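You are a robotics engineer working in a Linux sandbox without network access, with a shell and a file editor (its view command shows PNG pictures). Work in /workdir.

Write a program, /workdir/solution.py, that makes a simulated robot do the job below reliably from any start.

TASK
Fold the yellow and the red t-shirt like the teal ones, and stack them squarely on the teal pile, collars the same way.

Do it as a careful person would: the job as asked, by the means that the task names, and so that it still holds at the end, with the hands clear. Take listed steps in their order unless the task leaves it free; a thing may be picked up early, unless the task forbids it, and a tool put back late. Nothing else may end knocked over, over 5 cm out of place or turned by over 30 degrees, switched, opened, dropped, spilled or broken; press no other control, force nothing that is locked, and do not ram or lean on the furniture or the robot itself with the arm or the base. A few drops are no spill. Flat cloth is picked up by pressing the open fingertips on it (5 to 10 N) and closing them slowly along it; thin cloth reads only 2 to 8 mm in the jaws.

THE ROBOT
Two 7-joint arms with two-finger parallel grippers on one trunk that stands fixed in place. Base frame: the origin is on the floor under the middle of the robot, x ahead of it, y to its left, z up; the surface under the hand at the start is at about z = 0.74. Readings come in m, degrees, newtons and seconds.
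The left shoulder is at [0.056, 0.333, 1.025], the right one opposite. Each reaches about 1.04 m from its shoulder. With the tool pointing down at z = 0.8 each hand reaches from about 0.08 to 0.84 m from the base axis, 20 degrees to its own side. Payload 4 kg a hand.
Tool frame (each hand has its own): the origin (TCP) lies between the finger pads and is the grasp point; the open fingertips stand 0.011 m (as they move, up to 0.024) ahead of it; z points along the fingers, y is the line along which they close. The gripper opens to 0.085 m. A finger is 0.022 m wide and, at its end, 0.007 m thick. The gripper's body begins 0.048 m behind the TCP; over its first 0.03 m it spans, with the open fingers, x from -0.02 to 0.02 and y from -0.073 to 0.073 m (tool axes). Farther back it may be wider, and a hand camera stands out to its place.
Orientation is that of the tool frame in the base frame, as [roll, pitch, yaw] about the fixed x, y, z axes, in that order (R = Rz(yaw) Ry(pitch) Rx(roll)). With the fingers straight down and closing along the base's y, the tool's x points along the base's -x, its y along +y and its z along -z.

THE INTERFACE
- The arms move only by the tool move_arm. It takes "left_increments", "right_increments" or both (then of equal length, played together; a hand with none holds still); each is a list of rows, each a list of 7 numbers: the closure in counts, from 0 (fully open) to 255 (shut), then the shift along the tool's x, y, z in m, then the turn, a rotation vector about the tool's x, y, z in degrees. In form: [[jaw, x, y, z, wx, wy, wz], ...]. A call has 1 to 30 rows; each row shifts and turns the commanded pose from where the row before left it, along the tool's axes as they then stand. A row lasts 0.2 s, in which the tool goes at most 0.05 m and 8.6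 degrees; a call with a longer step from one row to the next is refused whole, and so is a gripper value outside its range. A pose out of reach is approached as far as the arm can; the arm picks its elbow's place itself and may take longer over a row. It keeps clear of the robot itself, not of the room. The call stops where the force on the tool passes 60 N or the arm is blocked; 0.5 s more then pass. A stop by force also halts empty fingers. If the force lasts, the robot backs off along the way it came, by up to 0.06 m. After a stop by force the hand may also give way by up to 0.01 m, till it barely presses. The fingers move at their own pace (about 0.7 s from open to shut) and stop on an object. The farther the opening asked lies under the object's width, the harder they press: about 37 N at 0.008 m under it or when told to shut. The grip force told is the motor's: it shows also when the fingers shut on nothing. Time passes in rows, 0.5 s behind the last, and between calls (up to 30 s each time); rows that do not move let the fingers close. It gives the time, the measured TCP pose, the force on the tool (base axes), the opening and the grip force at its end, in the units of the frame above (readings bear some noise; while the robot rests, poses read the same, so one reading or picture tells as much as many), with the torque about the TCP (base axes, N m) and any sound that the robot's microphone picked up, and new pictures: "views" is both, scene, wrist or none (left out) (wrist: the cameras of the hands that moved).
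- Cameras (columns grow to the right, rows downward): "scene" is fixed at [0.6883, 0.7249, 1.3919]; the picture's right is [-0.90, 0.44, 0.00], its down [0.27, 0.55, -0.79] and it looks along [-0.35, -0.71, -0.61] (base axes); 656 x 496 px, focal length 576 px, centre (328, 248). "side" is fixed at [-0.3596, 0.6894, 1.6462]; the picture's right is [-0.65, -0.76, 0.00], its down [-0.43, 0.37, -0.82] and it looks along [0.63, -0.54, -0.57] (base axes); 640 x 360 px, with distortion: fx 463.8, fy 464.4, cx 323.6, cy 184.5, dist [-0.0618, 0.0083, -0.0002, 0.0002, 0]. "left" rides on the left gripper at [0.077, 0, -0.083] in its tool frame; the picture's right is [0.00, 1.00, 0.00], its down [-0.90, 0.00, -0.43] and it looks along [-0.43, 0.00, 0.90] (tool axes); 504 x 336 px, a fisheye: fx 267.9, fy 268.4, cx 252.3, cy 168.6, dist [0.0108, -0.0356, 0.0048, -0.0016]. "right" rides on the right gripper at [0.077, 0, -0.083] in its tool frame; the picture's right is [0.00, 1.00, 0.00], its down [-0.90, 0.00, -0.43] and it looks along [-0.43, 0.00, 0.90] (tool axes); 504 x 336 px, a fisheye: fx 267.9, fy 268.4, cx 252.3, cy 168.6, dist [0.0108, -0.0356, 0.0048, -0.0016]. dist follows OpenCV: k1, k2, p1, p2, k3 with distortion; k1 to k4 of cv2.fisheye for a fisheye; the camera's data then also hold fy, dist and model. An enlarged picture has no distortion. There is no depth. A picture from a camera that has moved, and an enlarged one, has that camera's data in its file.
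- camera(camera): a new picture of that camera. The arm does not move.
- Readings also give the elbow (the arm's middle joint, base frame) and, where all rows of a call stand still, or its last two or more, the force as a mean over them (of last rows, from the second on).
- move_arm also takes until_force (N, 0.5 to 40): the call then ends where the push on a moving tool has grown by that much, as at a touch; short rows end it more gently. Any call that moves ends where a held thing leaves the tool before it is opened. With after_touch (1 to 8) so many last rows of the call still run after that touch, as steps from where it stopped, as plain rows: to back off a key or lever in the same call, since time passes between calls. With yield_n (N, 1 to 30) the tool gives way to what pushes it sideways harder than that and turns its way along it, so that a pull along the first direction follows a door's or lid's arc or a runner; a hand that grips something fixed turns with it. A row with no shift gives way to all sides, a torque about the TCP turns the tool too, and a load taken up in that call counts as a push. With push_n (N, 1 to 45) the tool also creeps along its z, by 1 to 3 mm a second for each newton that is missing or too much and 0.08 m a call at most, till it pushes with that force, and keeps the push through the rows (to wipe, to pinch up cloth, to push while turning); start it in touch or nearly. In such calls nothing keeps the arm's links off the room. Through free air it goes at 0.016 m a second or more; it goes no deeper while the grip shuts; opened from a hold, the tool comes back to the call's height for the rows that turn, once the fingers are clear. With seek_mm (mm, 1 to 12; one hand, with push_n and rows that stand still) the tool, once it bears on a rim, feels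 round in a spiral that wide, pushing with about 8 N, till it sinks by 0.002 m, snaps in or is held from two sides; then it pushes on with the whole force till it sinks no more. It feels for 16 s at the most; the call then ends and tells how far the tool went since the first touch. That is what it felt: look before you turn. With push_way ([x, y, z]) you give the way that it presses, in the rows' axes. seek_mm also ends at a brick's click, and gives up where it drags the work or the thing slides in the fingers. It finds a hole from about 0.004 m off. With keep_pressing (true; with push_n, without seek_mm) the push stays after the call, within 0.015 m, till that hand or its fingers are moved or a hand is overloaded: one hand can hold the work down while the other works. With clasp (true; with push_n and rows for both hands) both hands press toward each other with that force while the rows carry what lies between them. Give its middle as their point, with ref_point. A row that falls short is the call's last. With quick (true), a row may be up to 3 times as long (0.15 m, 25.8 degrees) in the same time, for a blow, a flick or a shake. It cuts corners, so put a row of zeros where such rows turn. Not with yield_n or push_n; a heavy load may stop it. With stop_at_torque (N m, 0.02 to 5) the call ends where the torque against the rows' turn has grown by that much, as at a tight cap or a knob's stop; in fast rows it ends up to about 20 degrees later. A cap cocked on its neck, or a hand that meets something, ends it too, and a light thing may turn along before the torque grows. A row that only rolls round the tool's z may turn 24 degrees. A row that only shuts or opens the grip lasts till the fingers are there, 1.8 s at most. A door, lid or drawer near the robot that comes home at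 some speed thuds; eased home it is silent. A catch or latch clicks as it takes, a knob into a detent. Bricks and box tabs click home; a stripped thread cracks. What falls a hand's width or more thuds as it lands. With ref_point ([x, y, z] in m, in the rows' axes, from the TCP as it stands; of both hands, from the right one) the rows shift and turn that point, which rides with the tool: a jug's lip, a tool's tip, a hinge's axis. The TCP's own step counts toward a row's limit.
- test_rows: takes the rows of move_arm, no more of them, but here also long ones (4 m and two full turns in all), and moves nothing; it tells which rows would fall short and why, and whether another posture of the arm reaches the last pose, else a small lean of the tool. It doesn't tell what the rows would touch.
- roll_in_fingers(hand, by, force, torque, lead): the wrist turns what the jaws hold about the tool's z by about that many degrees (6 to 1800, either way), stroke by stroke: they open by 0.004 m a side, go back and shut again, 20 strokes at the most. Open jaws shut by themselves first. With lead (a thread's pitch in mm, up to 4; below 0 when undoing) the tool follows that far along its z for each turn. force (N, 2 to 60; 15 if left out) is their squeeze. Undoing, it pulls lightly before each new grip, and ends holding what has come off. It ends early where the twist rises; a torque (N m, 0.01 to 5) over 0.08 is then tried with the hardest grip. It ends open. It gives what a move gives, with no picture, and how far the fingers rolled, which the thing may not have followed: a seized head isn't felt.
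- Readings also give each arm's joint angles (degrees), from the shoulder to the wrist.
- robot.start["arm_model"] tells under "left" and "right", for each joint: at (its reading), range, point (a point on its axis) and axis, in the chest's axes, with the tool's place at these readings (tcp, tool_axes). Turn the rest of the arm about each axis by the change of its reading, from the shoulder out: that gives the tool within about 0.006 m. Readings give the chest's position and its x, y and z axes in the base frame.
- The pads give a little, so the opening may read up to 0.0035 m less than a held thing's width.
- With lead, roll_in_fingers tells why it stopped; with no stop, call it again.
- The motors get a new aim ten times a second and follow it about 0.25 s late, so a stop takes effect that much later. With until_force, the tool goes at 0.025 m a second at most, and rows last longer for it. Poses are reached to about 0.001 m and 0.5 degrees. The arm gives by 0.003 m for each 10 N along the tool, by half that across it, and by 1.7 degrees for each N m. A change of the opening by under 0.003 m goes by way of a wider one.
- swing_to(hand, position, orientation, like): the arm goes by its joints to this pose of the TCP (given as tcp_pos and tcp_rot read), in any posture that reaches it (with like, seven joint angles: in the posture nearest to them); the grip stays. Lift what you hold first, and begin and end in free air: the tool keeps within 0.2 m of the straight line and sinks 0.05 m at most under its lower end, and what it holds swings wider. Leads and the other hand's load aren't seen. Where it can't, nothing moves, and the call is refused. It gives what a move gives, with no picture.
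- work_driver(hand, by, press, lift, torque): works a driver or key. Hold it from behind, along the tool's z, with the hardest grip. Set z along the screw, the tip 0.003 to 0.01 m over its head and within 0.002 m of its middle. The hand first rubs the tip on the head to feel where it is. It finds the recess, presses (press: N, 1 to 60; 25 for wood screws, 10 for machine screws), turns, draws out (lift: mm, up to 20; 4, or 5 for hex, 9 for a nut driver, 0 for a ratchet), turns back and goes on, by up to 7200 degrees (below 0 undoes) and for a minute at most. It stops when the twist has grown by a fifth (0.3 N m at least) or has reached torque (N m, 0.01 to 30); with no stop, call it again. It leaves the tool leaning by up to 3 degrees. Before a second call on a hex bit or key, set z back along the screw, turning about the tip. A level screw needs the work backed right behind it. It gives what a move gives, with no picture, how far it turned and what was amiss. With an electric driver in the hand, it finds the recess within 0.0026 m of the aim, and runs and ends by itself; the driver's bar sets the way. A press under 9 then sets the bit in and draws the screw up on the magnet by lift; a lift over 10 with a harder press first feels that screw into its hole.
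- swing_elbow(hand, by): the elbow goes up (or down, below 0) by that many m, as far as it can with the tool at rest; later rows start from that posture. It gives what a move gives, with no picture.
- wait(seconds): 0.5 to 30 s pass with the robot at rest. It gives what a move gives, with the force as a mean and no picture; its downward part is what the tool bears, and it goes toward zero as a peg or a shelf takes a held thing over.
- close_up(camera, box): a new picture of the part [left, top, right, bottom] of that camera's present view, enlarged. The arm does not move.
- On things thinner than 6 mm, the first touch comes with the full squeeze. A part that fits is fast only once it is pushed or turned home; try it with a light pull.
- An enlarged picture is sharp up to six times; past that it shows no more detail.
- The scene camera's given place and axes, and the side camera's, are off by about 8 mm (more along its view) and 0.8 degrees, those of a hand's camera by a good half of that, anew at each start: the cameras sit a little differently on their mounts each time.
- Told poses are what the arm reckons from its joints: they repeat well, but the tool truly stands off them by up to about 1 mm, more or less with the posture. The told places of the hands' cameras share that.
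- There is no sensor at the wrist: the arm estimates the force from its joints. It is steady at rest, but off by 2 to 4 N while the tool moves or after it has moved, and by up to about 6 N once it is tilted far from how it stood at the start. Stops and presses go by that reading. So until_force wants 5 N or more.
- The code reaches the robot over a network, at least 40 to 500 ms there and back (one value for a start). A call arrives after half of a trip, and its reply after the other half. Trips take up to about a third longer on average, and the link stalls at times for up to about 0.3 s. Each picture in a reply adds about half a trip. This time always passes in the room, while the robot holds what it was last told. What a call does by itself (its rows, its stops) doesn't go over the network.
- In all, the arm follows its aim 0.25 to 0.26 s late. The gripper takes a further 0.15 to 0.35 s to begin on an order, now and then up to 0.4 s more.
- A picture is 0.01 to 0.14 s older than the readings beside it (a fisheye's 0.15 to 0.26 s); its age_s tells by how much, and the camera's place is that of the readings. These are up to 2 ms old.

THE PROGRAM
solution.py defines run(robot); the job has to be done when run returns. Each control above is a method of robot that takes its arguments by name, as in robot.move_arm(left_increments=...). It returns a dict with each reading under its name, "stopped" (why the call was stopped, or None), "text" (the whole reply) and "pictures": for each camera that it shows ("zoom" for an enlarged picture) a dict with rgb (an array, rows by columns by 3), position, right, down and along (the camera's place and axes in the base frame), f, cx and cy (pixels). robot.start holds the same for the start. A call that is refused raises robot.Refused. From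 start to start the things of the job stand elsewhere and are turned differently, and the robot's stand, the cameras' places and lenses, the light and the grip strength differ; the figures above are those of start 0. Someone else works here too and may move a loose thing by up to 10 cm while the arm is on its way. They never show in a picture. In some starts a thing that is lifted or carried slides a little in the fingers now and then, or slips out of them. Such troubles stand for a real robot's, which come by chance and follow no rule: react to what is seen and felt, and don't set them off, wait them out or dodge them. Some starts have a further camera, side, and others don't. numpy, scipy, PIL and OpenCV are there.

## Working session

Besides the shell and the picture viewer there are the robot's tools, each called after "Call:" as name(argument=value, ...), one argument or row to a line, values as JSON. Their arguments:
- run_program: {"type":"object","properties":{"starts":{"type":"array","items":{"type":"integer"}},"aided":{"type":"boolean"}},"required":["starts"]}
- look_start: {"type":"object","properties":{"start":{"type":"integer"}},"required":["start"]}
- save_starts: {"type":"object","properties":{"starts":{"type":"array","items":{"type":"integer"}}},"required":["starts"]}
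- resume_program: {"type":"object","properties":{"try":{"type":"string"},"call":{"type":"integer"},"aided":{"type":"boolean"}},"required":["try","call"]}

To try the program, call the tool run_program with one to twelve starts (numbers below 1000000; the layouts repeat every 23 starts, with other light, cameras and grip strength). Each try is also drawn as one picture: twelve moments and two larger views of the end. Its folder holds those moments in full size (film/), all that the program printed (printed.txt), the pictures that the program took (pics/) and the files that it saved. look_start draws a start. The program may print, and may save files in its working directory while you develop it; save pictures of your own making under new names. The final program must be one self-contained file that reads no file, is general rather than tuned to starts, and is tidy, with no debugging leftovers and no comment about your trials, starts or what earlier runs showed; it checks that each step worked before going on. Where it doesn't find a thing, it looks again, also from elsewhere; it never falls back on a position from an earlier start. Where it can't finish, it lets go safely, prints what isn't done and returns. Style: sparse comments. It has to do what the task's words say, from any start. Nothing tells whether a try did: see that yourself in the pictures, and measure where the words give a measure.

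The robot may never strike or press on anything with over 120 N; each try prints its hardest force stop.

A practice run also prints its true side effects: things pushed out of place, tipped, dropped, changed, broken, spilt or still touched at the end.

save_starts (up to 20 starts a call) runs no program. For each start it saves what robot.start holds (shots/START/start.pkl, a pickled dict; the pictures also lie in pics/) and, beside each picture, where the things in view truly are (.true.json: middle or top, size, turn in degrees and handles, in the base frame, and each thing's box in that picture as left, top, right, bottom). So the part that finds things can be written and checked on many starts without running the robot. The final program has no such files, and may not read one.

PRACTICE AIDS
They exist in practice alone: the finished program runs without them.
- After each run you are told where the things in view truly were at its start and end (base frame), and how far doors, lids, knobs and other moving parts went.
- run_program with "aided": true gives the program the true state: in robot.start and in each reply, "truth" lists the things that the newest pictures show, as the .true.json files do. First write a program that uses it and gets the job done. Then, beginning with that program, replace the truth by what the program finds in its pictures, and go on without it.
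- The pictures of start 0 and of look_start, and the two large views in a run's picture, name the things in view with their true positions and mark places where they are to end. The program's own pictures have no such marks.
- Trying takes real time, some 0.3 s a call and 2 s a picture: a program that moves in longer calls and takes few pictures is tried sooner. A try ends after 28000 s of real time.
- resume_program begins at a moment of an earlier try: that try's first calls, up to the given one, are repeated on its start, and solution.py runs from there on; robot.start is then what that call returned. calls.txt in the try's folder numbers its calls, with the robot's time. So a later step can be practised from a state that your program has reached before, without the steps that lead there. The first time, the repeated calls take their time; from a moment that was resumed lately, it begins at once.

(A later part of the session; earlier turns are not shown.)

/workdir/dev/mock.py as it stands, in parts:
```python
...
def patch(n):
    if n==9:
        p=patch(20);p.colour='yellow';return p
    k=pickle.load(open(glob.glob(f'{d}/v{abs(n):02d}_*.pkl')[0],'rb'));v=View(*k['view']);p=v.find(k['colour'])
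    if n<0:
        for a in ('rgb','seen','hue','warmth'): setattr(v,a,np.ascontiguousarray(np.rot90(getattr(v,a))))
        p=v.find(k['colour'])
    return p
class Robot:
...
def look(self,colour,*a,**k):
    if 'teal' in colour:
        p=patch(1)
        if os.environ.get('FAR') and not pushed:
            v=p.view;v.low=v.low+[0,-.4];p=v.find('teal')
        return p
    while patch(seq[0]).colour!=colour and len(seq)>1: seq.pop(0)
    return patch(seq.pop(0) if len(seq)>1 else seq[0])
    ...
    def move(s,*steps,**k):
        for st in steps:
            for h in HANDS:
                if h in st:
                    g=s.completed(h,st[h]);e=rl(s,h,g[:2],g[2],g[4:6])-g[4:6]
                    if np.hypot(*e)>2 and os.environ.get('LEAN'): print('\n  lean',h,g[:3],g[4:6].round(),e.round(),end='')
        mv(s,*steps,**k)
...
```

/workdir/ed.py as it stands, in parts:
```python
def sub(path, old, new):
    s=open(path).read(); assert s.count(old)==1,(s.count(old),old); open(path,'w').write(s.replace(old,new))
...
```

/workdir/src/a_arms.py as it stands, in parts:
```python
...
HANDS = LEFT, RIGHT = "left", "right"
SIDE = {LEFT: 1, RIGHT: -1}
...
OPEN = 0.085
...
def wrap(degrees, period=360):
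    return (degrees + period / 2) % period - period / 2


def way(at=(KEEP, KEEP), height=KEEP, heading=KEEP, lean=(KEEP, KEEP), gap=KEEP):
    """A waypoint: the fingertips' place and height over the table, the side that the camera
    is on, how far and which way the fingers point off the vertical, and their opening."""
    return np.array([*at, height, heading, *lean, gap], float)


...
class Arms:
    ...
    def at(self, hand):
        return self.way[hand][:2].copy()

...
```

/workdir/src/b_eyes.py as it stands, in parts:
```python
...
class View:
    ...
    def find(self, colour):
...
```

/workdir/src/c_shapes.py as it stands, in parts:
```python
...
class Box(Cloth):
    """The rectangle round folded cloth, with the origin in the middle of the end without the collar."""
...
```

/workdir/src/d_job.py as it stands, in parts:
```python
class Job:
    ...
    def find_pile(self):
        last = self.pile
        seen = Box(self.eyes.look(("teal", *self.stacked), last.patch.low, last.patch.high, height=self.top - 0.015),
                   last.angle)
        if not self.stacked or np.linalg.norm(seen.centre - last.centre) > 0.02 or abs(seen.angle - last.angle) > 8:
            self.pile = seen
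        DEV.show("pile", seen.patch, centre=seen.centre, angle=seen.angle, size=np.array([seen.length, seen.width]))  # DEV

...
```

```bash
cd /workdir && cat src/d_job.py
```

```text
class Job:
    def __init__(self, robot):
        self.arms = Arms(robot)
        DEV.arms = self.arms  # DEV
        self.eyes = Eyes(robot, self.arms)
        self.near = self.front = self.centre = None
        self.pile = self.pile_home = self.length = self.width = None
        self.teal_height = 0.04
        self.stacked = []

    @property
    def top(self):
        return self.teal_height + 0.022 * len(self.stacked)

    def survey(self):
        """Finds the pile and a free place to work at, and feels the heights of both."""
        arms, eyes = self.arms, self.eyes
        for forward in (0.47, 0.38):
            if arms.swing({h: way((forward, 0.33 * SIDE[h]), 0.33, 0, (0, 0)) for h in HANDS}):
                break
        teal = eyes.search("teal")
        outer = max((eyes.search(colour) for colour in COLOURS), key=lambda heap: heap.high[1])
        eyes.calibrate(LEFT, outer.colour, outer.centre)
        eyes.calibrate(RIGHT, "teal", teal.centre)
        self.pile = Box(eyes.look("teal", teal.low, teal.high, height=self.top - 0.015))
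        DEV.show("pile", self.pile.patch, centre=self.pile.centre, size=np.array([self.pile.length, self.pile.width]))  # DEV
        self.length, self.width = self.pile.length, self.pile.width
        self.near = self.pile.patch.low[0] - 0.01
        self.front = max(self.near + 0.03, 0.3)
        arms.table += self.feel((self.near + 0.15, self.pile.patch.high[1] + 0.18))
        self.teal_height = self.feel(self.pile.centre)
        self.bring_pile_within_reach()
        self.centre = eyes.middle = np.array(
            [self.near + 0.22, max(min(0, outer.high[1] - 0.27), self.pile.patch.high[1] + 0.33)])
        DEV.say("survey", arms.table, self.teal_height, self.centre)  # DEV

    def find_pile(self):
        last = self.pile
        seen = Box(self.eyes.look(("teal", *self.stacked), last.patch.low, last.patch.high, height=self.top - 0.015),
                   last.angle)
        if not self.stacked or np.linalg.norm(seen.centre - last.centre) > 0.02 or abs(seen.angle - last.angle) > 8:
            self.pile = seen
        DEV.show("pile", seen.patch, centre=seen.centre, angle=seen.angle, size=np.array([seen.length, seen.width]))  # DEV

    def push_pile(self, goal_y):
        """Slides the pile sideways by its lowest shirt."""
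        for _ in range(3):
            pile, shift = self.pile, goal_y - self.pile.centre[1]
            if abs(shift) < 0.02:
                return
            ahead = np.array([0, np.sign(shift)])
            edge = pile.centre - (self.width / 2 + 0.015) * ahead
            self.arms.travel({RIGHT: way(edge - 0.03 * ahead, 0.17, pile.angle + 90, (0, -22 * (shift < 0)), OPEN)})
            self.arms.move({RIGHT: way(height=0.04)}, {RIGHT: way(height=0.005), "rows": 2},
                           {RIGHT: way(edge + [0, shift]), "rows": 20}, {"rows": 1},
                           {RIGHT: way(edge + [0, shift] - 0.04 * ahead)}, {RIGHT: way(height=0.17)})
            self.find_pile()
        raise Mishap("the pile does not slide")

    def bring_pile_within_reach(self):
        shoulder = self.arms.shoulder[LEFT][:2]
        if np.linalg.norm(self.pile.centre - shoulder) > 0.935:
            if self.pile_home is None:
                self.pile_home = self.pile.centre[1]
            self.push_pile(shoulder[1] - np.sqrt(0.88 ** 2 - (self.pile.centre - shoulder)[0] ** 2))

    def touch(self, hand, spot, start, heading, gap):
        """Lowers the fingertips from a given height until they press."""
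        self.arms.travel({hand: way(spot, max(start + 0.06, 0.14), heading, (0, 0), gap)})
        self.arms.move({hand: way(height=start)})
        self.arms.move({hand: way(height=-0.03), "rows": min(int(start / 0.005) + 6, 30)}, until_force=7)
        return self.arms.way[hand][2]

    def feel(self, spot):
        height = self.touch(RIGHT, spot, 0.09, 0, 0)
        self.arms.move({RIGHT: way(height=0.15)})
        return height

    def look(self, colour, around=None):
        if around is None:
            return self.eyes.look(colour, (self.front - 0.04, self.centre[1]), self.centre)
        return self.eyes.look(colour, around - 0.11, around + 0.11, height=0.012)

    def stance(self, grips, turn=0, advance=0):
        middle = np.mean([edge for edge, _ in grips.values()], axis=0)
        stance = {}
        for hand, (edge, inward) in grips.items():
            distance = 2 * np.linalg.norm(edge - middle)
            away = unit(edge - middle) * (distance < 0.3)
            stance[hand] = (self.arms.heading_for(hand, edge, edge + advance * inward, inward, turn, away),
                            -away * np.interp(distance, (0.14, 0.22), (10, 0)))
        return stance

    def clearance(self, points):
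        """How near these points come to the pile."""
        offsets = Frame(self.pile.centre, self.pile.angle).local(np.array(points))
        return (abs(offsets) - [self.length / 2, self.width / 2]).max(axis=1).min()

    def pinch(self, grips, stance, bite=0.03, floor=0, least=0.0018):
        """One finger presses on the cloth while the other sweeps its edge against it."""
        arms, gap = self.arms, bite + 0.018
        if self.clearance([edge for edge, _ in grips.values()]) < 0.04:
            raise Mishap("the cloth lies too near the pile")
        arms.travel({h: way(edge + inward * (bite - gap / 2), 0.1, *stance[h], gap)
                     for h, (edge, inward) in grips.items()})
        loose = dict(grips)
        for deeper in (0, 0.012):
            if deeper:
                arms.move(*({h: way(edge + inward * (reach - gap / 2), height, gap=gap)
                             for h, (edge, inward) in loose.items()} | {"rows": 2}
                            for reach, height in ((bite, 0.004), (bite, 0.03), (bite + deeper, 0.03))))
            shut = {h: way(edge + inward * (bite + deeper - 0.002), gap=0) for h, (edge, inward) in loose.items()}
            arms.move(*({h: way(height=floor + height) for h in loose} for height in (0.025, 0, 0)),
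                      {**shut, "rows": 6}, {"rows": 2})
            DEV.say("pinch", *[arms.state[h + "_gripper_width"] * 1000 for h in loose])  # DEV
            loose = {h: grip for h, grip in loose.items() if not arms.holds(h, least)}
            if not loose:
                break
        self.check_hold(grips)

    def check_hold(self, hands):
        if not all(map(self.arms.holds, hands)):
            raise Mishap("the cloth is not in the fingers")

    def lay_down(self):
        """Lays down what still hangs from the hands, drawing it out from side to side."""
        arms = self.arms
        low = [h for h in HANDS if arms.way[h][6] > 0 or not arms.holds(h) or arms.way[h][2] < 0.17]
        if low:
            arms.move({**{h: way(gap=max(arms.way[h][6], 0.04)) for h in low}, "rows": 3},
                      {h: way(height=max(arms.way[h][2], 0.2)) for h in low})
        if not low:
            shift = self.centre - (arms.at(LEFT) + arms.at(RIGHT)) / 2
            arms.move({h: way(height=0.42) for h in HANDS}, {h: way(arms.at(h) + shift) for h in HANDS},
                      {h: way(height=0.08) for h in HANDS}, {**{h: way(gap=0.04) for h in HANDS}, "rows": 3},
                      {h: way(height=0.2) for h in HANDS})
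        elif len(low) == 1:
            hand, other = HANDS if RIGHT in low else HANDS[::-1]
            sideways = np.array([0, SIDE[hand]])
            arms.move({hand: way(height=0.4), other: way(arms.at(other) - 0.1 * sideways, 0.4)},
                      {hand: way(height=0.55), other: way((0.45, self.centre[1] - 0.5 * SIDE[hand]), 0.3, 0, (0, 0))})
            arms.move({hand: way(self.centre - 0.15 * sideways, 0.5, 0, (0, 0))},
                      {hand: way(self.centre + [0, 0.04] + 0.18 * sideways, 0.01)},
                      {hand: way(gap=0.04), "rows": 3}, {hand: way(height=0.15)})

    def let_go(self):
        try:
            self.lay_down()
        except Mishap:
            for hand in HANDS:
                for step in (way(gap=0.05), way(height=max(self.arms.way[hand][2], 0.2))):
                    with contextlib.suppress(Mishap):
                        self.arms.move({hand: step, "rows": 3})

    def shove(self, start, goal, turn):
        """Slides and turns cloth under the open fingertips."""
        arms = self.arms
        hand = min(HANDS, key=lambda h: max(np.linalg.norm(p - arms.shoulder[h][:2]) for p in (start, goal)))
        heading = bearing(start - arms.shoulder[hand][:2]) - turn / 3
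        height = self.touch(hand, start, 0.05, heading, OPEN)
        aside = [{hand: way((start[0], goal[1]))}] if abs(goal[1] - start[1]) > 0.2 else []
        DEV.say("shove at", height)  # DEV
        arms.move({hand: way(height=max(height - 0.004, 0)), "rows": 2}, *aside,
                  {hand: way(goal, heading=heading + turn), "rows": 3}, {"rows": 1}, {hand: way(height=0.13)})

    def take_off(self, patch):
        """Picks a shirt off the pile by its top layer."""
        inner = patch.points[::7][patch.depth(patch.points[::7]) > 0.025]
        spot = max(inner, key=lambda point: self.clearance([point]), default=patch.centre)
        if self.clearance([spot]) < 0.06:
            spot = patch.points[np.argmax(patch.depth(patch.points))]
        DEV.show("takeoff", patch, [(spot, (0, 0))])  # DEV
        self.touch(RIGHT, spot, self.top + 0.05, 0, 0.04)
        self.arms.move({RIGHT: way(gap=0), "rows": 6}, {"rows": 2})
        DEV.say("takeoff", self.arms.state["right_gripper_width"])  # DEV
        self.check_hold([RIGHT])
        self.arms.move({RIGHT: way(height=0.3), "rows": 10})
        self.lay_down()

    @staticmethod
    def share_out(grips):
        """Gives the grip that is farther left or ahead to the left hand."""
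        return dict(zip(HANDS, sorted(grips, key=lambda grip: -grip[0] @ toward(75))))

    def lay(self, patch, grips, flip=False, depth=None):
        """Lifts the cloth by two points and draws it out over the table; depth is how far it will hang."""
        arms, grips = self.arms, self.share_out(grips)
        DEV.show("side" if depth else "lay", patch, grips.values(), flip=flip)  # DEV
        between = grips[LEFT][0] - grips[RIGHT][0]
        outward = ((patch.centre - grips[LEFT][0]) @ across(between) > 0) != flip
        line = toward(90 if depth or outward else 102)
        travel = across(line) * (-1 if outward else 1)
        if depth:
            end, hang = np.array([self.front + (depth if outward else 0.02), self.centre[1]]), depth + 0.03
        else:
            end, hang = self.centre + ([0.26, 0] if outward else [-0.14, -0.06]), 0.46
        turn = wrap(bearing(line) - bearing(between))
        stance = self.stance(grips, turn)
        self.pinch(grips, stance, 0.03 if depth else 0.035)

        def both(span, back, height, gap=KEEP):
            return {h: way(end - back * travel + SIDE[h] * span / 2 * line, height, stance[h][0] + turn,
                           -SIDE[h] * line * np.linalg.norm(stance[h][1]), gap) for h in HANDS}

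        span = np.linalg.norm(arms.at(LEFT) - arms.at(RIGHT))
        arms.move({h: way(height=0.09) for h in HANDS}, both(span - 0.015, 0.75 * hang, hang))
        arms.move(both(0.58, 0.75 * hang, hang), until_force=5)
        span = np.linalg.norm(arms.at(LEFT) - arms.at(RIGHT)) - 0.008
        self.check_hold(HANDS)
        end[1] = max(end[1], self.pile.patch.high[1] + 0.12 + span / 2)
        DEV.say("span", span)  # DEV
        arms.move(both(span, hang + 0.01, hang), both(span, 0.035, 0.04), both(span, 0, 0.008))
        self.check_hold(HANDS)
        arms.move({**both(span, 0, 0.008, 0.035), "rows": 2}, {"rows": 1}, both(span, -0.035, 0.02), both(span, -0.04, 0.11))
        return [end + SIDE[h] * span / 2 * line for h in HANDS]

    def lay_by_side(self, shirt, sign):
        hem = shirt.hem_corner(sign)[0] + 0.016
        edges = (hem, sign * shirt.edge(sign, hem)), shirt.shoulder(sign) + [-0.018, sign * np.clip(shirt.edge(sign, 0.35) - 0.16, 0.022, 0.034)]
        grips = [(shirt.place(edge), -sign * shirt.side) for edge in edges]
        return self.lay(shirt.patch, grips, shirt.patch.shows_print(), SHOULDER[1] + SLEEVE_TIP[1])

    def open_further(self, patch, held):
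        if held:
            corners = patch.far_corners(*held)
            if np.linalg.norm(held[0] - held[1]) > 0.43:
                # Held by opposite corners, the cloth lies doubled; two neighbouring ones open it.
                corners = max(zip(held, corners), key=lambda pair: abs((pair[1] - pair[0])[0]))
            if np.linalg.norm(corners[0] - corners[1]) > 0.15:
                return self.lay(patch, map(patch.grip, corners))
        ends = patch.diameter()
        askew = wrap(90 - bearing(ends[0] - ends[1]), 180)
        if abs(askew) > 50 or np.linalg.norm(patch.centre - self.centre) > 0.1:
            return self.shove(patch.centre, self.centre, askew)
        return self.lay(patch, map(patch.grip, ends))

    def spread(self, colour):
        """Lays the shirt face down and crosswise; returns it with the side whose sleeve lies flat."""
        held, by_side, stuck = None, False, False
        for attempt in range(18):
            self.check_time()
            patch = self.look(colour)
            shirt = Shirt(patch)
            DEV.say("fit", shirt.angle, shirt.cover, shirt.spill, *[x for g in (1, -1) for x in (shirt.side_support(g), shirt.sleeve_tip(g))])  # DEV
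            sides = [sign for sign in (1, -1) if shirt.side_is_open(sign)]
            if by_side:
                free = -int(np.sign(shirt.local(held[0])[1]))
                DEV.say("misfit", shirt.misfit(free) * 1000, "loop", shirt.edge(-free, 0.33) + free * shirt.collar())  # DEV
                if shirt.is_ready(free, leniency=np.interp(attempt, (6, 16), (0, 1))):
                    return Shirt(patch, shirt, [-free]), free
                if shirt.cover > 0.85 and shirt.spill < 0.04:
                    sides = [free]
            try:
                by_side = False
                if self.clearance(patch.outline) < -0.01 or self.clearance([patch.centre]) < 0.09:
                    held = self.take_off(patch)
                elif stuck or self.clearance(patch.outline) < 0.04:
                    held = self.shove(patch.centre, self.centre + [0, 0.04], 35 * stuck)
                elif sides:
                    held = self.lay_by_side(shirt, max(sides, key=lambda sign: shirt.side_support(sign).sum()))
                    by_side = True
                else:
                    held = self.open_further(patch, held)
                stuck = False
            except Mishap as mishap:
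                DEV.say("MISHAP", mishap)  # DEV
                stuck = min(self.arms.way[h][2] for h in HANDS) < 0.17 or not any(self.arms.way[h][6] == 0 for h in HANDS)
                held = None
                self.let_go()
        raise Mishap("it does not come to lie flat")

    def fold(self, grips, bite=0.03, drift=0):
        """Carries edges over in an arc. A grip is an edge, its way in, its distance to the fold and its landing height."""
        arms, grips = self.arms, self.share_out(grips)
        edges = {h: grip[:2] for h, grip in grips.items()}
        stance = self.stance(edges, advance=sum(grip[2] for grip in grips.values()))
        self.pinch(edges, stance, bite)
        arc, wipe, lift = [{}, {}, {}, {}], {}, {}
        for hand, (edge, inward, flap, landing) in grips.items():
            start, goal = arms.at(hand), edge + (2 * flap - 0.012) * inward - drift
            distance = np.linalg.norm(goal - start)
            slant = np.interp(goal[0] + 0.2 * inward[0], (0.12, 0.28), (5, 35))
            for step, share, rise, lean in zip(arc, (0.16, 0.5, 0.83, 1), (0.26, 0.39, 0.26, 0), (0, 0.43, 0.86, 1)):
                step[hand] = way(start + share * (goal - start), max(0.014 + rise * distance, landing),
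                                 lean=stance[hand][1] - lean * slant * inward)
            wipe[hand], lift[hand] = way(goal + 0.035 * inward, landing + 0.012), way(goal + 0.045 * inward, 0.12)
        arms.move(*arc)
        self.check_hold(HANDS)
        arms.move({**{h: way(gap=0.03) for h in grips}, "rows": 2}, {"rows": 2}, wipe, lift)

    def fold_side(self, cloth, sign, sleeve, lines, landing):
        """Folds a side in by the hem and the sleeve, along a line given by its distance at these two."""
        hem = cloth.end(-1, sign * (cloth.edge(sign, 0.03) - 0.02)).clip(-0.015, 0.015) + 0.017
        points = (hem, sign * cloth.edge(sign, hem)), sleeve
        grips = [(cloth.place(point), -sign * cloth.side, abs(point[1]) - line, height)
                 for point, line, height in zip(points, lines, (0.014, landing))]
        DEV.show("fold", cloth.patch, [g[:2] for g in grips], [cloth.place(np.c_[[0, 0.4], sign * np.array(lines)])], flaps=np.array([g[2] for g in grips]), lines_=np.array(lines), collar=cloth.collar(), sign=sign, frame=np.append(cloth.origin, cloth.angle))  # DEV
        self.fold(grips)
        box = Box(self.look(cloth.colour), cloth.angle)
        DEV.say("folded", box.width, box.length, box.overhang, "collar", box.collar(), *[box.edge(g, np.arange(0.02, 0.39, 0.06)) - g * box.collar() for g in (sign, -sign)])  # DEV
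        return box

    def fold_sides(self, shirt, sign):
        """The second sleeve was held and lies tucked under; it is taken doubled."""
        # The hem's flaps open a little in the air, so the strip tapers toward it.
        widths = self.width + np.array([-0.012, 0.016])
        neck = sign * np.clip(shirt.collar(), -0.012, 0.012)
        box = self.fold_side(shirt, sign, shirt.sleeve_tip(sign), widths / 2 + [0, neck], 0.016)
        lengths = np.arange(0.04, 0.39, 0.02)
        lines = widths - np.polyval(np.polyfit(lengths, box.edge(sign, lengths), 1), (0.02, 0.36))
        lines += np.clip((widths[1] / 2 - sign * box.collar() - lines[1]) / 2, -0.006, 0.006)
        box = self.fold_side(box, -sign, (0.355, -sign * box.edge(-sign, 0.355)), lines, 0.028)
        DEV.show("strip", box.patch)  # DEV
        if abs(box.width - self.width) > 0.02 or abs(box.collar()) > 0.02 or box.overhang > 0.025:
            raise Mishap("the sides are folded askew")
        return box

    def turn(self, strip, goal, angle):
        """Swings the strip round under the open fingertips of both hands."""
        arms, turn = self.arms, wrap(angle - strip.angle)
        arm = {h: 0.14 * SIDE[h] * np.sign(strip.along[1]) for h in HANDS}
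        heading = {h: arms.heading_for(h, strip.centre + arm[h] * strip.along, goal + arm[h] * toward(angle),
                                       strip.side, turn) for h in HANDS}

        def both(share, height):
            middle, along = strip.centre + share * (goal - strip.centre), toward(strip.angle + share * turn)
            return {h: way(middle + arm[h] * along, height, heading[h] + share * turn, (0, 0), OPEN) for h in HANDS}

        arms.travel(both(0, 0.12))
        arms.move(both(0, 0.035), {**both(0, 0.002), "rows": 3}, {"rows": 2})
        arms.move(*(both(share, 0.002) for share in np.linspace(0, 1, 15)[1:]), {"rows": 2}, both(1, 0.12))
        return Box(self.look(strip.colour, None), angle)

    def fold_in_half(self, strip):
        place = np.array([max(0.54, self.near + 0.225), min(self.centre[1] / 2 + 0.07, self.centre[1] + 0.05)])
        strip = self.turn(strip, place, self.pile.angle + 180 - 20 * np.sign(strip.along[1]))
        offsets = np.array([sign * (strip.edge(sign, 0.025) - 0.019) for sign in (1, -1)])
        hems = (strip.end(-1, offsets) + np.maximum(strip.end(-1, offsets), strip.end(-1, offsets / 4))) / 2
        grips = [(strip.place((hem, offset)), strip.along, (strip.length - hem - 0.006) / 2, 0.022)
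                 for hem, offset in zip(hems, offsets)]
        DEV.show("turned", strip.patch, [g[:2] for g in grips], size=np.array([strip.length, strip.width, strip.overhang, strip.collar()]), angle=strip.angle)  # DEV
        if strip.length < 0.39 or abs(strip.width - self.width) > 0.03:
            raise Mishap("the strip did not turn as a whole")
        self.fold(grips, 0.036, -0.007 * strip.side)
        packet = Box(self.look(strip.colour, strip.place((0.32, 0))), strip.angle)
        DEV.show("carry", packet.patch, size=np.array([packet.length, packet.width, packet.overhang]))  # DEV
        if abs(packet.length - self.length) > 0.03 or packet.overhang > 0.025:
            raise Mishap("the cross fold is askew")
        return packet

    def carry(self, packet):
        """Lifts the packet by the corners of its cross fold and turns it over onto the pile."""
        arms, pile, top = self.arms, Frame(self.pile.centre, self.pile.angle), self.top
        path = (0.127, 0.27), (0.127, 0.215), (0.097, 0.19), (0.025, 0.12), (-0.04, 0.055), (-0.065, 0.02)
        offsets = {h: -SIDE[h] * (packet.edge(-SIDE[h], 0.025) - 0.022) for h in HANDS}
        ends = {h: packet.end(-1, offsets[h]) for h in HANDS}

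        def both(length, height, gap=KEEP):
            return {h: way(pile.place((length, -offsets[h])), top + height, pile.angle - 90, gap=gap) for h in HANDS}

        slant = next((a for a in range(40, 60, 2) if not any(
            arms.strain(LEFT, both(*point)[LEFT][:3] + [0, 0, arms.table], -a * pile.side) for point in path)), 60)
        leans = {LEFT: slant, RIGHT: -10}
        DEV.say("slant", slant, ends, offsets)  # DEV
        self.pinch({h: (packet.place((ends[h], offsets[h])), packet.along) for h in HANDS},
                   {h: (wrap(packet.angle + 90), leans[h] * packet.side + 5 * packet.along) for h in HANDS},
                   0.038, 0.002, 0.005)
        over_pile = both(*path[0])
        for hand in HANDS:
            over_pile[hand][4:6] = -leans[hand] * pile.side
        arms.move(*({h: way(arms.at(h) + on * packet.along, height) for h in HANDS}
                    for on, height in ((0.055, 0.135), (0.13, top + path[0][1]))), over_pile, {"rows": 2})
        arms.raise_elbow(RIGHT)
        self.check_hold(HANDS)
        DEV.snap(self.eyes.robot, "hang", pile.place((0.11, 0)), arms.table + top + 0.13)  # DEV
        arms.move(*(both(*point) for point in path[1:]))
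        arms.move({**both(-0.08, 0.022, 0.035), "rows": 3}, both(-0.105, 0.024), both(-0.105, 0.09), both(-0.01, 0.16))

    def pat(self, packet):
        for point in ((0.018, 0.028), (0.018, -0.028), (0.12, 0), (0.16, 0)):
            self.touch(RIGHT, packet.place(point), self.top + 0.03, packet.angle, OPEN)
            self.arms.move({RIGHT: way(height=self.top + 0.09)})

    def on_pile(self, colour):
        patch = self.eyes.look(colour, self.pile.patch.low, self.pile.patch.high, height=self.top + 0.01)
        box, pile = Box(patch, self.pile.angle), self.pile  # DEV
        DEV.show("placed", patch, lines=[Frame(pile.centre, pile.angle).place(np.array([(-1, 1), (-1, -1), (1, -1), (1, 1)]) * [self.length / 2, self.width / 2])], size=np.array([box.length, box.width, box.overhang, box.collar()]), off=box.centre - pile.centre, turn=box.angle - pile.angle, pile=np.append(pile.centre, pile.angle))  # DEV
        return Box(patch, self.pile.angle)

    def faults(self, packet):
        whole = Box(packet.patch.view.find(("teal", *self.stacked, packet.colour)), self.pile.angle)
        misses = abs(packet.local(self.pile.centre) - [packet.length / 2, 0])
        excess = abs(np.array([packet.length - self.length, packet.width - self.width]))
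        checks = {"its size is off": excess.max() > 0.022,
                  "its edges are off the pile's": max((misses + excess / 2).max(), whole.length - packet.length - 0.015,
                                                      whole.width - packet.width - 0.015) > 0.02,
                  "it lies askew": abs(packet.angle - self.pile.angle) > 8,
                  "a part sticks out": packet.overhang > 0.018,
                  "its collar is off the middle": abs(packet.collar()) > 0.025,
                  "its front is not on top": not packet.patch.shows_print()}
        return [fault for fault, found in checks.items() if found]

    def stack(self, colour):
        packet = self.fold_in_half(self.fold_sides(*self.spread(colour)))
        self.find_pile()
        self.bring_pile_within_reach()
        self.carry(packet)
        packet = self.on_pile(colour)
        if np.linalg.norm(packet.centre - self.pile.centre) < 0.03:
            self.pat(packet)
            packet = self.on_pile(colour)
        DEV.snap(self.eyes.robot, "end", self.pile.centre, self.arms.table + self.top, 0.16)  # DEV
        if self.faults(packet):
            raise Mishap(", ".join(self.faults(packet)))
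        self.stacked.append(colour)

    def check_time(self):
        if self.arms.state["time"] > 3600:
            raise Mishap("time is up")

    def do(self, colour):
        """Returns what is amiss in the end, if anything."""
        for _ in range(2):
            try:
                return self.stack(colour)
            except Mishap as mishap:
                DEV.say("MISHAP!", mishap)  # DEV
                trouble = mishap
                self.let_go()
        return trouble


def run(robot):
    robot = DEV.wrap(robot)  # DEV
    job = Job(robot)
    try:
        job.survey()
        for colour in COLOURS:
            trouble = job.do(colour)
            if trouble:
                print(f"The {colour} t-shirt is not neatly on the pile: {trouble}.")
                break
        if job.pile_home is not None:
            job.push_pile(job.pile_home)
            DEV.snap(robot, "end", job.pile.centre, job.arms.table + job.top, 0.16)  # DEV
    except Mishap as mishap:
        print(f"The job is not finished: {mishap}.")
        job.let_go()
    except Exception:  # DEV
        DEV.say(traceback.format_exc())  # DEV
```

```bash
cd /workdir && cat src/dev.py build.sh show.sh rows.py ed.py; cat dev/mock.py; cat dev/hems.py
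```

```text
import os, pickle, time, traceback
cv2.setNumThreads(1);np.set_printoptions(suppress=True,precision=3,linewidth=200)
class Dev:
    def __init__(s):
        s.f=None;s.truth={};s.n=0;s.calls=0;s.t0=time.time();s.last=None;s.k=0
        try: s.start=int(os.getcwd().split('start')[-1])
        except Exception: s.start=-1
    def say(s,*a):
        if s.start<0: return
        if s.f is None: s.f=open('log.txt','w',buffering=1)
        print(*[np.round(x,3).tolist() if isinstance(x,(np.ndarray,float,np.floating)) else x for x in a],file=s.f)
    def view(s,hand,picture,low,high,level,tint,pixel):
        s.last=[(picture,low,high,level,tint,pixel)]+(s.last or [])[:4]
    def show(s,tag,patch,marks=(),lines=(),**extra):
        if s.start<0: return
        s.k+=1;name=f'v{s.k:02d}_{tag}';v=patch.view;im=v.rgb[...,::-1].copy()
        px=lambda p:tuple(int(round(q)) for q in ((np.array(p)-v.low)/v.pixel)[::-1])
        for l in lines: cv2.polylines(im,[np.array([px(p) for p in l])],True,(255,255,255),1,cv2.LINE_AA)
        for p,n in marks: cv2.circle(im,px(p),5,(255,60,0),2);cv2.line(im,px(p),px(p+0.03*np.array(n)),(255,60,0),2)
        r=np.ptp(patch.outline,axis=0).max()/2+0.04;c=(patch.low+patch.high)/2;a,b=np.array(px(c-r))+200,np.array(px(c+r))+200
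        cv2.imwrite(name+'.jpg',np.pad(im,((200,200),(200,200),(0,0)))[max(a[1],0):b[1],max(a[0],0):b[0]])
        pickle.dump(dict(view=next(l for l in s.last if np.allclose(l[1],v.low)),truth=s.truth,colour=patch.colour,**extra),open(name+'.pkl','wb'))
        s.say('SHOW',name,patch.colour,'call',s.calls,*[x for kv in extra.items() for x in kv],'top',s.truth.get(str(patch.colour),{}).get('top_z'))
    def snap(s,robot,tag,xy,z,r=0.2):
        if s.start<0: return
        p=robot.start['pictures']['scene'];P=np.append(xy,z);c,w=project(p,P);d=r*p['f']/np.linalg.norm(P-p['position'])
        im=robot.close_up(camera='scene',box=[int(max(c-d,0)),int(max(w-d,0)),int(min(c+d,p['rgb'].shape[1])),int(min(w+d,p['rgb'].shape[0]))])['pictures']['zoom']['rgb']
        s.k+=1;cv2.imwrite(f'v{s.k:02d}_{tag}.jpg',im[...,::-1])
        if 0:
            q=robot.camera(camera='right')['pictures']['right'];s.k+=1;cv2.imwrite(f'v{s.k:02d}_wrist.jpg',q['rgb'][...,::-1]);pickle.dump((q,s.truth),open(f'w{s.k:02d}.pk','wb'))
    def wrap(s,robot):
        class P:
            start=robot.start;Refused=robot.Refused
            def __getattr__(p,name):
                def f(**k):
                    try: st=getattr(robot,name)(**k)
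                    except robot.Refused as e: s.say('REFUSED',name,str(e));raise
                    s.calls+=1
                    for t in st.get('truth') or []: s.truth[t['name'].split()[0]+(str(round(t['centre'][2],2)) if 'teal' in t['name'] else '')]=t
                    if name=='move_arm':
                        s.say(f"  [{s.calls}] n{len(k.get('left_increments') or k.get('right_increments'))} t={st['time']} real={time.time()-s.t0:.0f}",*[f"{h[0]} {np.round(st[h+'_tcp_pos'],3)} e{np.round((st[h+'_tcp_pos']-s.arms.pose[h][0])*1000).astype(int)} w{st[h+'_gripper_width']*1000:.1f} F{np.round(st[h+'_contact_force']).astype(int)} q{np.round(st[h+'_joint angles']).astype(int)}" for h in ('left','right') if h+'_increments' in k],
                          *[l[:200] for l in st['text'].split('\n') if not l.startswith(('left_','right_','time','chest','left joints','right joints','truth'))])
                    if 'right_elbow' in st and st['right_elbow'][1]<getattr(s,'elbow',-.45): s.elbow=st['right_elbow'][1];s.say('elbow',s.elbow,'call',s.calls)
                    if 'leant' in st['text']: s.say('LEANT',s.calls)
                    if name=='swing_elbow': s.say(f"  [{s.calls}] elbow t={st['time']}",st['right_elbow'],st['right_tcp_pos'])
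                    if name=='swing_to': s.say(f"  [{s.calls}] swing t={st['time']}",k['hand'],np.round(k['like']),np.round(st[k['hand']+'_joint angles']),st['stopped'])
                    return st
                return f
        return P()
DEV=Dev()
cd /workdir; cat src/a_arms.py src/dev.py src/b_eyes.py src/c_shapes.py src/d_job.py $1 > solution.py; python3 -c "import ast;ast.parse(open(\"solution.py\").read())"
# usage: show.sh TRY [pattern] [cols] [width]
t=$1; for d in runs/${t}_start*; do echo == $d; grep -v '^  \[' $d/log.txt | grep -v '^calib\|^survey\|_pile\|^  File\|^    \|^Traceback' | cut -c1-200; done
import sys,glob,cv2,numpy as np,re
t,pat,w=sys.argv[1],sys.argv[2],int(sys.argv[3]);sel=sys.argv[4:]
R=[]
for d in sorted(glob.glob(f'runs/{t}_start*')):
    s=d.split('start')[-1]
    if sel and s not in sel: continue
    fs=[f for f in sorted(glob.glob(d+'/v*.jpg')) if re.search(pat,f.split('/')[-1])]
    n=1920//w
    for k in range(0,len(fs),n):
        row=np.zeros((w,n*w,3),np.uint8)
        for i,f in enumerate(fs[k:k+n]):
            im=cv2.resize(cv2.imread(f),(w,w),interpolation=cv2.INTER_AREA);lab=s+' '+f.split('/')[-1][:-4]
            cv2.putText(im,lab,(3,14),0,0.45,(0,0,0),3);cv2.putText(im,lab,(3,14),0,0.45,(255,255,255),1);row[:,i*w:(i+1)*w]=im
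        R.append(row)
R=np.vstack(R);R=R[:,:np.nonzero(R.any(axis=(0,2)))[0].max()+1];cv2.imwrite('tmp/m.png',R)
def sub(path, old, new):
    s=open(path).read(); assert s.count(old)==1,(s.count(old),old); open(path,'w').write(s.replace(old,new))
def between(path,a,b,new):
    s=open(path).read(); i=s.index(a); j=s.index(b,i) if b else len(s); open(path,'w').write(s[:i]+new+s[j:])
A='src/a_arms.py';B='src/b_eyes.py';C='src/c_shapes.py';J='src/d_job.py'
# smoke test: kinematic robot + recorded silhouettes.  usage: mock.py [solution.py] [run dir] [view numbers...]
import sys,glob,pickle
src=sys.argv[1] if len(sys.argv)>1 else 'solution.py'
exec(open(src).read())
d=sys.argv[2] if len(sys.argv)>2 else 'runs/025_start31'
seq=[int(a) for a in sys.argv[3:]] or [2,2,3,4,5,6,7,9,12,12,13,13,14,15,16,17,18,19,20,23,23]
def patch(n):
    if n==9:
        p=patch(20);p.colour='yellow';return p
    k=pickle.load(open(glob.glob(f'{d}/v{abs(n):02d}_*.pkl')[0],'rb'));v=View(*k['view']);p=v.find(k['colour'])
    if n<0:
        for a in ('rgb','seen','hue','warmth'): setattr(v,a,np.ascontiguousarray(np.rot90(getattr(v,a))))
        p=v.find(k['colour'])
    return p
class Robot:
    class Refused(Exception): pass
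    start=pickle.load(open('shots/7/start.pkl','rb'))
    def __init__(s): s.st=dict(s.start,text='',stopped=None);s.n=0
    def move_arm(s,**k):
        s.n+=1
        for h in HANDS:
            rows=k.get(h+'_increments') or []
            assert len(rows)<=30
            for r in rows:
                assert 0<=r[0]<=255 and np.isfinite(r).all(),r
                R=Rotation.from_euler('xyz',s.st[h+'_tcp_rot'],degrees=True);p=s.st[h+'_tcp_pos']+R.apply(r[1:4])
                if 'until_force' in k and (p[2]<(.80 if p[1]<-.3 else .764) or abs(R.apply(r[1:4])[1])>.01): break
                s.st[h+'_tcp_pos']=p;s.st[h+'_tcp_rot']=(R*Rotation.from_rotvec(r[4:],degrees=True)).as_euler('xyz',degrees=True)
                s.st[h+'_gripper_width']=max(.003,.085*(1-r[0]/255))
        return dict(s.st)
    def swing_to(s,hand,position,orientation,like): s.st[hand+'_tcp_pos']=np.array(position);s.st[hand+'_tcp_rot']=orientation;s.st[hand+'_joint angles']=like;return dict(s.st)
    def swing_elbow(s,**k): return dict(s.st)
    def wait(s,**k): return dict(s.st)
    def camera(s,**k): return dict(s.st)
pushed=0
pp=Job.push_pile
def push(s,y):
    global pushed
    pushed=not pushed;print('push',y);pp(s,y)
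Job.push_pile=push
def look(self,colour,*a,**k):
    if 'teal' in colour:
        p=patch(1)
        if os.environ.get('FAR') and not pushed:
            v=p.view;v.low=v.low+[0,-.4];p=v.find('teal')
        return p
    while patch(seq[0]).colour!=colour and len(seq)>1: seq.pop(0)
    return patch(seq.pop(0) if len(seq)>1 else seq[0])
Eyes.look=look;Eyes.search=lambda self,c,*a,**k:patch({'teal':1,'yellow':2,"red":13}[c])
if 'DEV' in globals():
    Dev.say=lambda s,*a:print(*a) if str(a[0]).startswith(('MISHAP','Trace')) else None
    Dev.show=lambda s,tag,*a,**k:print(tag,end=' ')
if 'DEV' in globals():
    rl=Arms.reachable_lean;mv=Arms.move
    def move(s,*steps,**k):
        for st in steps:
            for h in HANDS:
                if h in st:
                    g=s.completed(h,st[h]);e=rl(s,h,g[:2],g[2],g[4:6])-g[4:6]
                    if np.hypot(*e)>2 and os.environ.get('LEAN'): print('\n  lean',h,g[:3],g[4:6].round(),e.round(),end='')
        mv(s,*steps,**k)
    pl=Arms.plan
    def plan(s,step,hands,pace):
        r=pl(s,step,hands,pace)
        for h in hands:
            q=s.posture(h,*s.pose[h])
            if (abs(q[6])>155 or q[5]>112) and q[5]>0 and s.way[h][5]>-30: print('\n  JOINT',h,s.way[h][:6],q.round(),end='')
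        return r
    Arms.plan=plan
    Arms.move=move
r=Robot();run(r);print('\ncalls',r.n)
import glob,pickle,sys,numpy as np
for d in sorted(glob.glob(f'runs/{sys.argv[1]}_start*')):
  last=''
  for f in sorted(glob.glob(d+'/v*.pkl')):
    tag=f.split('_')[-1][:-4]
    if tag in ('turned','carry','placed') and tag!=last:
        k=pickle.load(open(f,'rb'));t=k['truth'][k['colour']]
        c=np.array(t['centre'])[:2];n=np.array(t['neck'])[:2];C=np.array(t['corners'])[:,:2]
        a=(n-c)/np.linalg.norm(n-c);o=np.argsort(C@a);b=C[o[:2]].mean(0);a=(n-b)/np.linalg.norm(n-b)
        s=np.array([-a[1],a[0]]);s*=np.sign(s[1]);H=np.array(t['own_corners'])[:,:2]-n;h=H[:2][np.argsort(-H[:2]@s)]
        e=C[o[0]]-C[o[1]];e*=np.sign(e@s)
        print((f'\n{d[-2:]} {k["colour"][0]}' if tag=='turned' else ''),tag,'hem v',(h@s*1000).astype(int),'u',(h@a*1000).astype(int),'slv',(H[2:]@s*1000).astype(int),*(['axis %.0f'%np.degrees(np.arctan2(a[1],a[0])),'fold %.0f'%np.degrees(np.arctan2(-e[0],e[1]))] if tag=='placed' else []),end=' |')
    last=tag
```

```bash
cd /workdir && grep -n "def carry" -A32 tmp/d_job_025.py; grep -n "def shove" -A16 tmp/d_job_025.py; grep -h "shove at" runs/02[3-7]*/log.txt | sort | uniq -c | sort -k4 -n | head -60
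```

```text
273:    def carry(self, packet):
274-        """Lifts the packet by the corners of its cross fold and turns it over onto the pile."""
275-        arms, pile = self.arms, self.pile
276-        top = self.pile_height + 0.022 * len(self.stacked)
277-        path = [(pile.length + 0.02, 0.26), (pile.length + 0.02, 0.21), (pile.length - 0.01, 0.185),
278-                (0.14, 0.12), (0.075, 0.055), (0.05, 0.02)]
279-        half = packet.width / 2 - 0.024
280-        turn = wrap(pile.angle + 180 - packet.angle)
281-
282-        def both(length, height, gap=KEEP):
283-            return {h: way(pile.place((length - 0.005, SIDE[h] * half)), top + height, pile.angle - 90, gap=gap) for h in HANDS}
284-
285-        slant = next((a for a in range(40, 60, 2) if not any(
286-            arms.strain(LEFT, both(*point)[LEFT][:3] + [0, 0, arms.table], -a * pile.side) for point in path)), 60)
287-        grips = {h: (packet.place((0, -SIDE[h] * half)), packet.along) for h in HANDS}
288-        DEV.show("carry", packet.patch, grips.values(), size=np.array([packet.length, packet.width, packet.overhang]), slant=slant)  # DEV
289-        heading = pile.angle - 90 - turn
290-        self.pinch(grips, {LEFT: (heading, slant * packet.side), RIGHT: (heading, -10 * packet.side)}, 0.038, 0.055, 0.002)
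291-        arms.move(*({h: way(arms.at(h) + on * packet.along, height) for h in HANDS}
292-                    for on, height in ((0.055, 0.135), (0.13, top + path[0][1]))), both(*path[0]), {"rows": 2})
293-        arms.raise_elbow(RIGHT)
294-        self.check_hold(HANDS)
295-        arms.move(*(both(*point) for point in path[1:]))
296-        arms.move({**both(0.035, 0.022, 0.035), "rows": 3}, both(0.01, 0.024), both(0.01, 0.09), both(0.1, 0.16))
297-
298-    def stack(self, packet):
299-        colour = packet.colour
300-        if not self.stacked:
301-            self.find_pile(self.pile.patch)
302-        self.carry(packet)
303-        pile, floor = self.pile, self.pile_height + 0.008 * len(self.stacked)
304-        for attempt in range(3):
305-            box = Box(self.eyes.look(colour, pile.patch.low, pile.patch.high, height=self.pile_height + 0.02 * len(self.stacked) + 0.012), pile.angle)
100:    def shove(self, start, goal, turn, floor=0):
101-        """Slides and turns cloth under the open fingertips."""
102-        arms = self.arms
103-        hand = min(HANDS, key=lambda h: max(np.linalg.norm(p - arms.shoulder[h][:2]) for p in (start, goal)))
104-        heading = bearing(start - arms.shoulder[hand][:2]) - turn / 3
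105-        arms.travel({hand: way(start, floor + 0.14, heading, (0, 0), OPEN)})
106-        arms.move({hand: way(height=floor + 0.045)})
107-        arms.move({hand: way(height=floor - 0.002), "rows": 10}, until_force=7)
108-        aside = [{hand: way((start[0], goal[1]))}] if abs(goal[1] - start[1]) > 0.2 else []
109-        DEV.say("shove at", arms.way[hand][2], floor)  # DEV
110-        arms.move({hand: way(height=arms.way[hand][2] - 0.001 if floor else min(arms.way[hand][2] - 0.001, 0.008))}, *aside,
111-                  {hand: way(goal, heading=heading + turn), "rows": 3}, {"rows": 1}, {hand: way(height=floor + 0.13)})
112-
113-    @staticmethod
114-    def share_out(grips):
115-        """Gives the grip that is farther left or ahead to the left hand."""
116-        return dict(zip(HANDS, sorted(grips, key=lambda grip: -grip[0] @ toward(75))))
      3 shove at 0.006 0
      5 shove at 0.007 0
      2 shove at 0.008 0
      3 shove at 0.009 0
      1 shove at 0.01 0
      3 shove at 0.014 0
      5 shove at 0.015 0
     13 shove at 0.016 0
     13 shove at 0.017 0
      2 shove at 0.018 0
      1 shove at 0.049 0.038
      2 shove at 0.051 0.04
      1 shove at 0.052 0.048
      1 shove at 0.053 0.041
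      1 shove at 0.055 0.04
      1 shove at 0.058 0.048
      1 shove at 0.061 0.046
      1 shove at 0.064 0.049
      1 shove at 0.065 0.049
      1 shove at 0.066 0.049
      1 shove at 0.068 0.048
```

```bash
cd /workdir && python3 - <<'E'
from ed import *
sub(J,'''arms.move({hand: way(height=max(height - 0.004, 0)), "rows": 2}, *aside,''','''arms.move({hand: way(height=np.clip(0.008, height - 0.009, height - 0.001))}, *aside,''')
sub(J,'''top + height, pile.angle - 90, gap=gap) for h in HANDS}''','''top + height, pile.angle - 90 * SIDE[h], gap=gap)
                    for h in HANDS}''')
sub(J,'''(wrap(packet.angle + 90), leans[h]''','''(wrap(packet.angle + 90 * SIDE[h]), leans[h]''')
sub(J,'''    def find_pile(self):
        last = self.pile
        seen = Box(self.eyes.look(("teal", *self.stacked), last.patch.low, last.patch.high, height=self.top - 0.015),
                   last.angle)
''','''    def find_pile(self, shift=0):
        last = self.pile
        low, high = last.patch.low + [0, shift], last.patch.high + [0, shift]
        seen = Box(self.eyes.look(("teal", *self.stacked), low, high, height=self.top - 0.015), last.angle)
''')
sub(J,'''{RIGHT: way(height=0.17)})
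            self.find_pile()''','''{RIGHT: way(height=0.17)})
            self.find_pile(shift)''')
sub('dev/mock.py','''pushed=0
pp=Job.push_pile
def push(s,y):
    global pushed
    pushed=not pushed;print('push',y);pp(s,y)
Job.push_pile=push
''','''pushed=0
pp=Job.find_pile
def push(s,shift=0):
    global pushed
    pushed+=shift;pp(s,shift)
    if shift: print('push',shift)
Job.find_pile=push
''')
sub('dev/mock.py','''        if os.environ.get('FAR') and not pushed:
            v=p.view;v.low=v.low+[0,-.4];p=v.find('teal')''','''        if os.environ.get('FAR'):
            v=p.view;v.low=v.low+[0,-.4+pushed];p=v.find('teal')''')
E
sh build.sh; python3 dev/mock.py; FAR=1 python3 dev/mock.py
```

```text
pile lay lay side fold fold strip turned carry pile 
  JOINT right [ 0.283 -0.403  0.064 91.422 -0.248  9.997] [ -3.  21.  33. 138. -36.  35. 158.]placed placed lay lay lay side fold fold strip turned carry pile placed placed 
calls 128
pile 
  JOINT right [ 0.386 -0.871  0.17  91.422  0.     0.   ] [-52.  49.  19.  47. -14.  85. 157.]
  JOINT right [ 0.386 -0.871  0.04  91.422  0.     0.   ] [-51.  55.  18.  60. -16.  67. 159.]
  JOINT right [ 0.386 -0.871  0.005 91.422  0.     0.   ] [-51.  58.  18.  62. -17.  63. 160.]
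  JOINT right [ 0.386 -0.627  0.005 91.422  0.     0.   ] [-26.  39.  24. 107. -24.  39. 155.]pile push 0.2537983886502343
side 
  JOINT left [ 0.32   0.079  0.008 88.376 -0.    -0.   ] [  23.   32.  -28.  120.   26.   34. -159.]
  JOINT left [ 0.32   0.079  0.008 88.376 -0.    -0.   ] [  23.   32.  -28.  120.   27.   34. -159.]
  JOINT left [ 0.32   0.079  0.008 88.376 -0.    -0.   ] [  23.   32.  -28.  120.   27.   34. -159.]
  JOINT left [ 0.285  0.079  0.02  88.376 -0.    -0.   ] [  25.   29.  -31.  124.   26.   34. -163.]
  JOINT left [ 0.28   0.079  0.11  88.376 -0.    -0.   ] [  13.   19.  -44.  117.   17.   50. -156.]fold fold strip turned carry pile 
  JOINT right [ 0.348 -0.547  0.055 91.422 -0.248  9.997] [-22.  29.  30. 112. -26.  53. 158.]
  JOINT right [ 0.323 -0.548  0.02  91.422 -0.248  9.997] [-25.  32.  28. 117. -29.  46. 165.]
  JOINT right [ 0.308 -0.548  0.022 91.422 -0.248  9.997] [-26.  31.  29. 119. -29.  46. 167.]
  JOINT right [ 0.283 -0.549  0.024 91.422 -0.248  9.997] [-28.  29.  30. 122. -29.  45. 170.]
  JOINT right [ 0.283 -0.549  0.09  91.422 -0.248  9.997] [-21.  22.  38. 117. -22.  56. 164.]placed MISHAP! its edges are off the pile's
takeoff takeoff takeoff takeoff takeoff takeoff takeoff takeoff takeoff takeoff takeoff takeoff takeoff takeoff takeoff takeoff takeoff takeoff MISHAP! it does not come to lie flat
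The yellow t-shirt is not neatly on the pile: it does not come to lie flat.
pile push -0.25379838865023435

calls 198
```

```bash
cd /workdir && python3 - <<'E'
from ed import *
sub(J,'''top + height, pile.angle - 90 * SIDE[h], gap=gap)
                    for h in HANDS}''','''top + height, pile.angle - 90, gap=gap) for h in HANDS}''')
sub(J,'''(wrap(packet.angle + 90 * SIDE[h]), leans[h]''','''(wrap(packet.angle + 90), leans[h]''')
sub(J,'''        arms.move(*({h: way(arms.at(h) + on * packet.along, height) for h in HANDS}
                    for on, height in ((0.055, 0.135), (0.13, top + path[0][1]))), over_pile, {"rows": 2})
''','''        arms.move({h: way(arms.at(h) + 0.055 * packet.along, 0.135) for h in HANDS},
                  {h: way(arms.at(h) + 0.13 * packet.along, *over_pile[h][2:4]) for h in HANDS}, over_pile, {"rows": 2})
''')
sub(J,'''0.17, pile.angle + 90, (0, -22 * (shift < 0)), OPEN)})''','''0.17, pile.angle + 90 * ahead[1], (0, -22 * (shift < 0)), OPEN)})''')
E
sh build.sh; python3 dev/mock.py; FAR=1 python3 dev/mock.py
```

```text
pile lay lay side fold fold strip turned carry pile 
  JOINT right [   0.467    0.041    0.002 -110.493   -1.183   11.118] [  25.   49.  -20.   91.    9.   36. -155.]
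  JOINT right [   0.467    0.041    0.002 -110.493   -1.183   11.118] [  25.   49.  -20.   91.    9.   36. -155.]
  JOINT right [   0.416    0.061    0.135 -110.493   -1.183   11.118] [  27.   35.  -25.   90.    7.   50. -162.]placed placed lay lay lay side fold fold strip turned carry pile 
  JOINT right [   0.467    0.041    0.002 -110.493   -1.183   11.118] [  25.   49.  -20.   91.    9.   36. -155.]
  JOINT right [   0.467    0.041    0.002 -110.493   -1.183   11.118] [  25.   49.  -20.   91.    9.   36. -155.]
  JOINT right [   0.416    0.061    0.135 -110.493   -1.183   11.118] [  27.   35.  -25.   90.    7.   50. -162.]placed placed 
calls 128
pile 
  JOINT right [ 0.386 -0.871  0.17  91.422  0.     0.   ] [-52.  49.  19.  47. -14.  85. 157.]
  JOINT right [ 0.386 -0.871  0.04  91.422  0.     0.   ] [-51.  55.  18.  60. -16.  67. 159.]
  JOINT right [ 0.386 -0.871  0.005 91.422  0.     0.   ] [-51.  58.  18.  62. -17.  63. 160.]
  JOINT right [ 0.386 -0.627  0.005 91.422  0.     0.   ] [-26.  39.  24. 107. -24.  39. 155.]pile push 0.2537983886502343
side 
  JOINT left [ 0.32   0.079  0.008 88.376 -0.    -0.   ] [  23.   32.  -28.  120.   26.   34. -159.]
  JOINT left [ 0.32   0.079  0.008 88.376 -0.    -0.   ] [  23.   32.  -28.  120.   27.   34. -159.]
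  JOINT left [ 0.32   0.079  0.008 88.376 -0.    -0.   ] [  23.   32.  -28.  120.   27.   34. -159.]
  JOINT left [ 0.285  0.079  0.02  88.376 -0.    -0.   ] [  25.   29.  -31.  124.   26.   34. -163.]
  JOINT left [ 0.28   0.079  0.11  88.376 -0.    -0.   ] [  13.   19.  -44.  117.   17.   50. -156.]fold fold strip turned carry pile 
  JOINT right [   0.467    0.041    0.002 -110.493   -1.183   11.118] [  25.   45.  -21.   90.    8.   41. -155.]
  JOINT right [   0.467    0.041    0.002 -110.493   -1.183   11.118] [  25.   45.  -21.   90.    8.   41. -155.]
  JOINT right [   0.416    0.061    0.135 -110.493   -1.183   11.118] [  26.   32.  -26.   87.    6.   56. -162.]placed MISHAP! its edges are off the pile's
takeoff takeoff takeoff takeoff takeoff takeoff takeoff takeoff takeoff takeoff takeoff takeoff takeoff takeoff takeoff takeoff takeoff takeoff MISHAP! it does not come to lie flat
The yellow t-shirt is not neatly on the pile: it does not come to lie flat.
pile push -0.25379838865023435

calls 198
```

```bash
cd /workdir && python3 - <<'E'
from ed import *
sub(J,'''pile.angle + 90 * ahead[1], (0, -22''','''pile.angle + 90, (0, -22''')
E
sh build.sh; FAR=1 python3 dev/mock.py | tail -4
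```

```text
The yellow t-shirt is not neatly on the pile: it does not come to lie flat.
pile push -0.25379838865023435

calls 198
```

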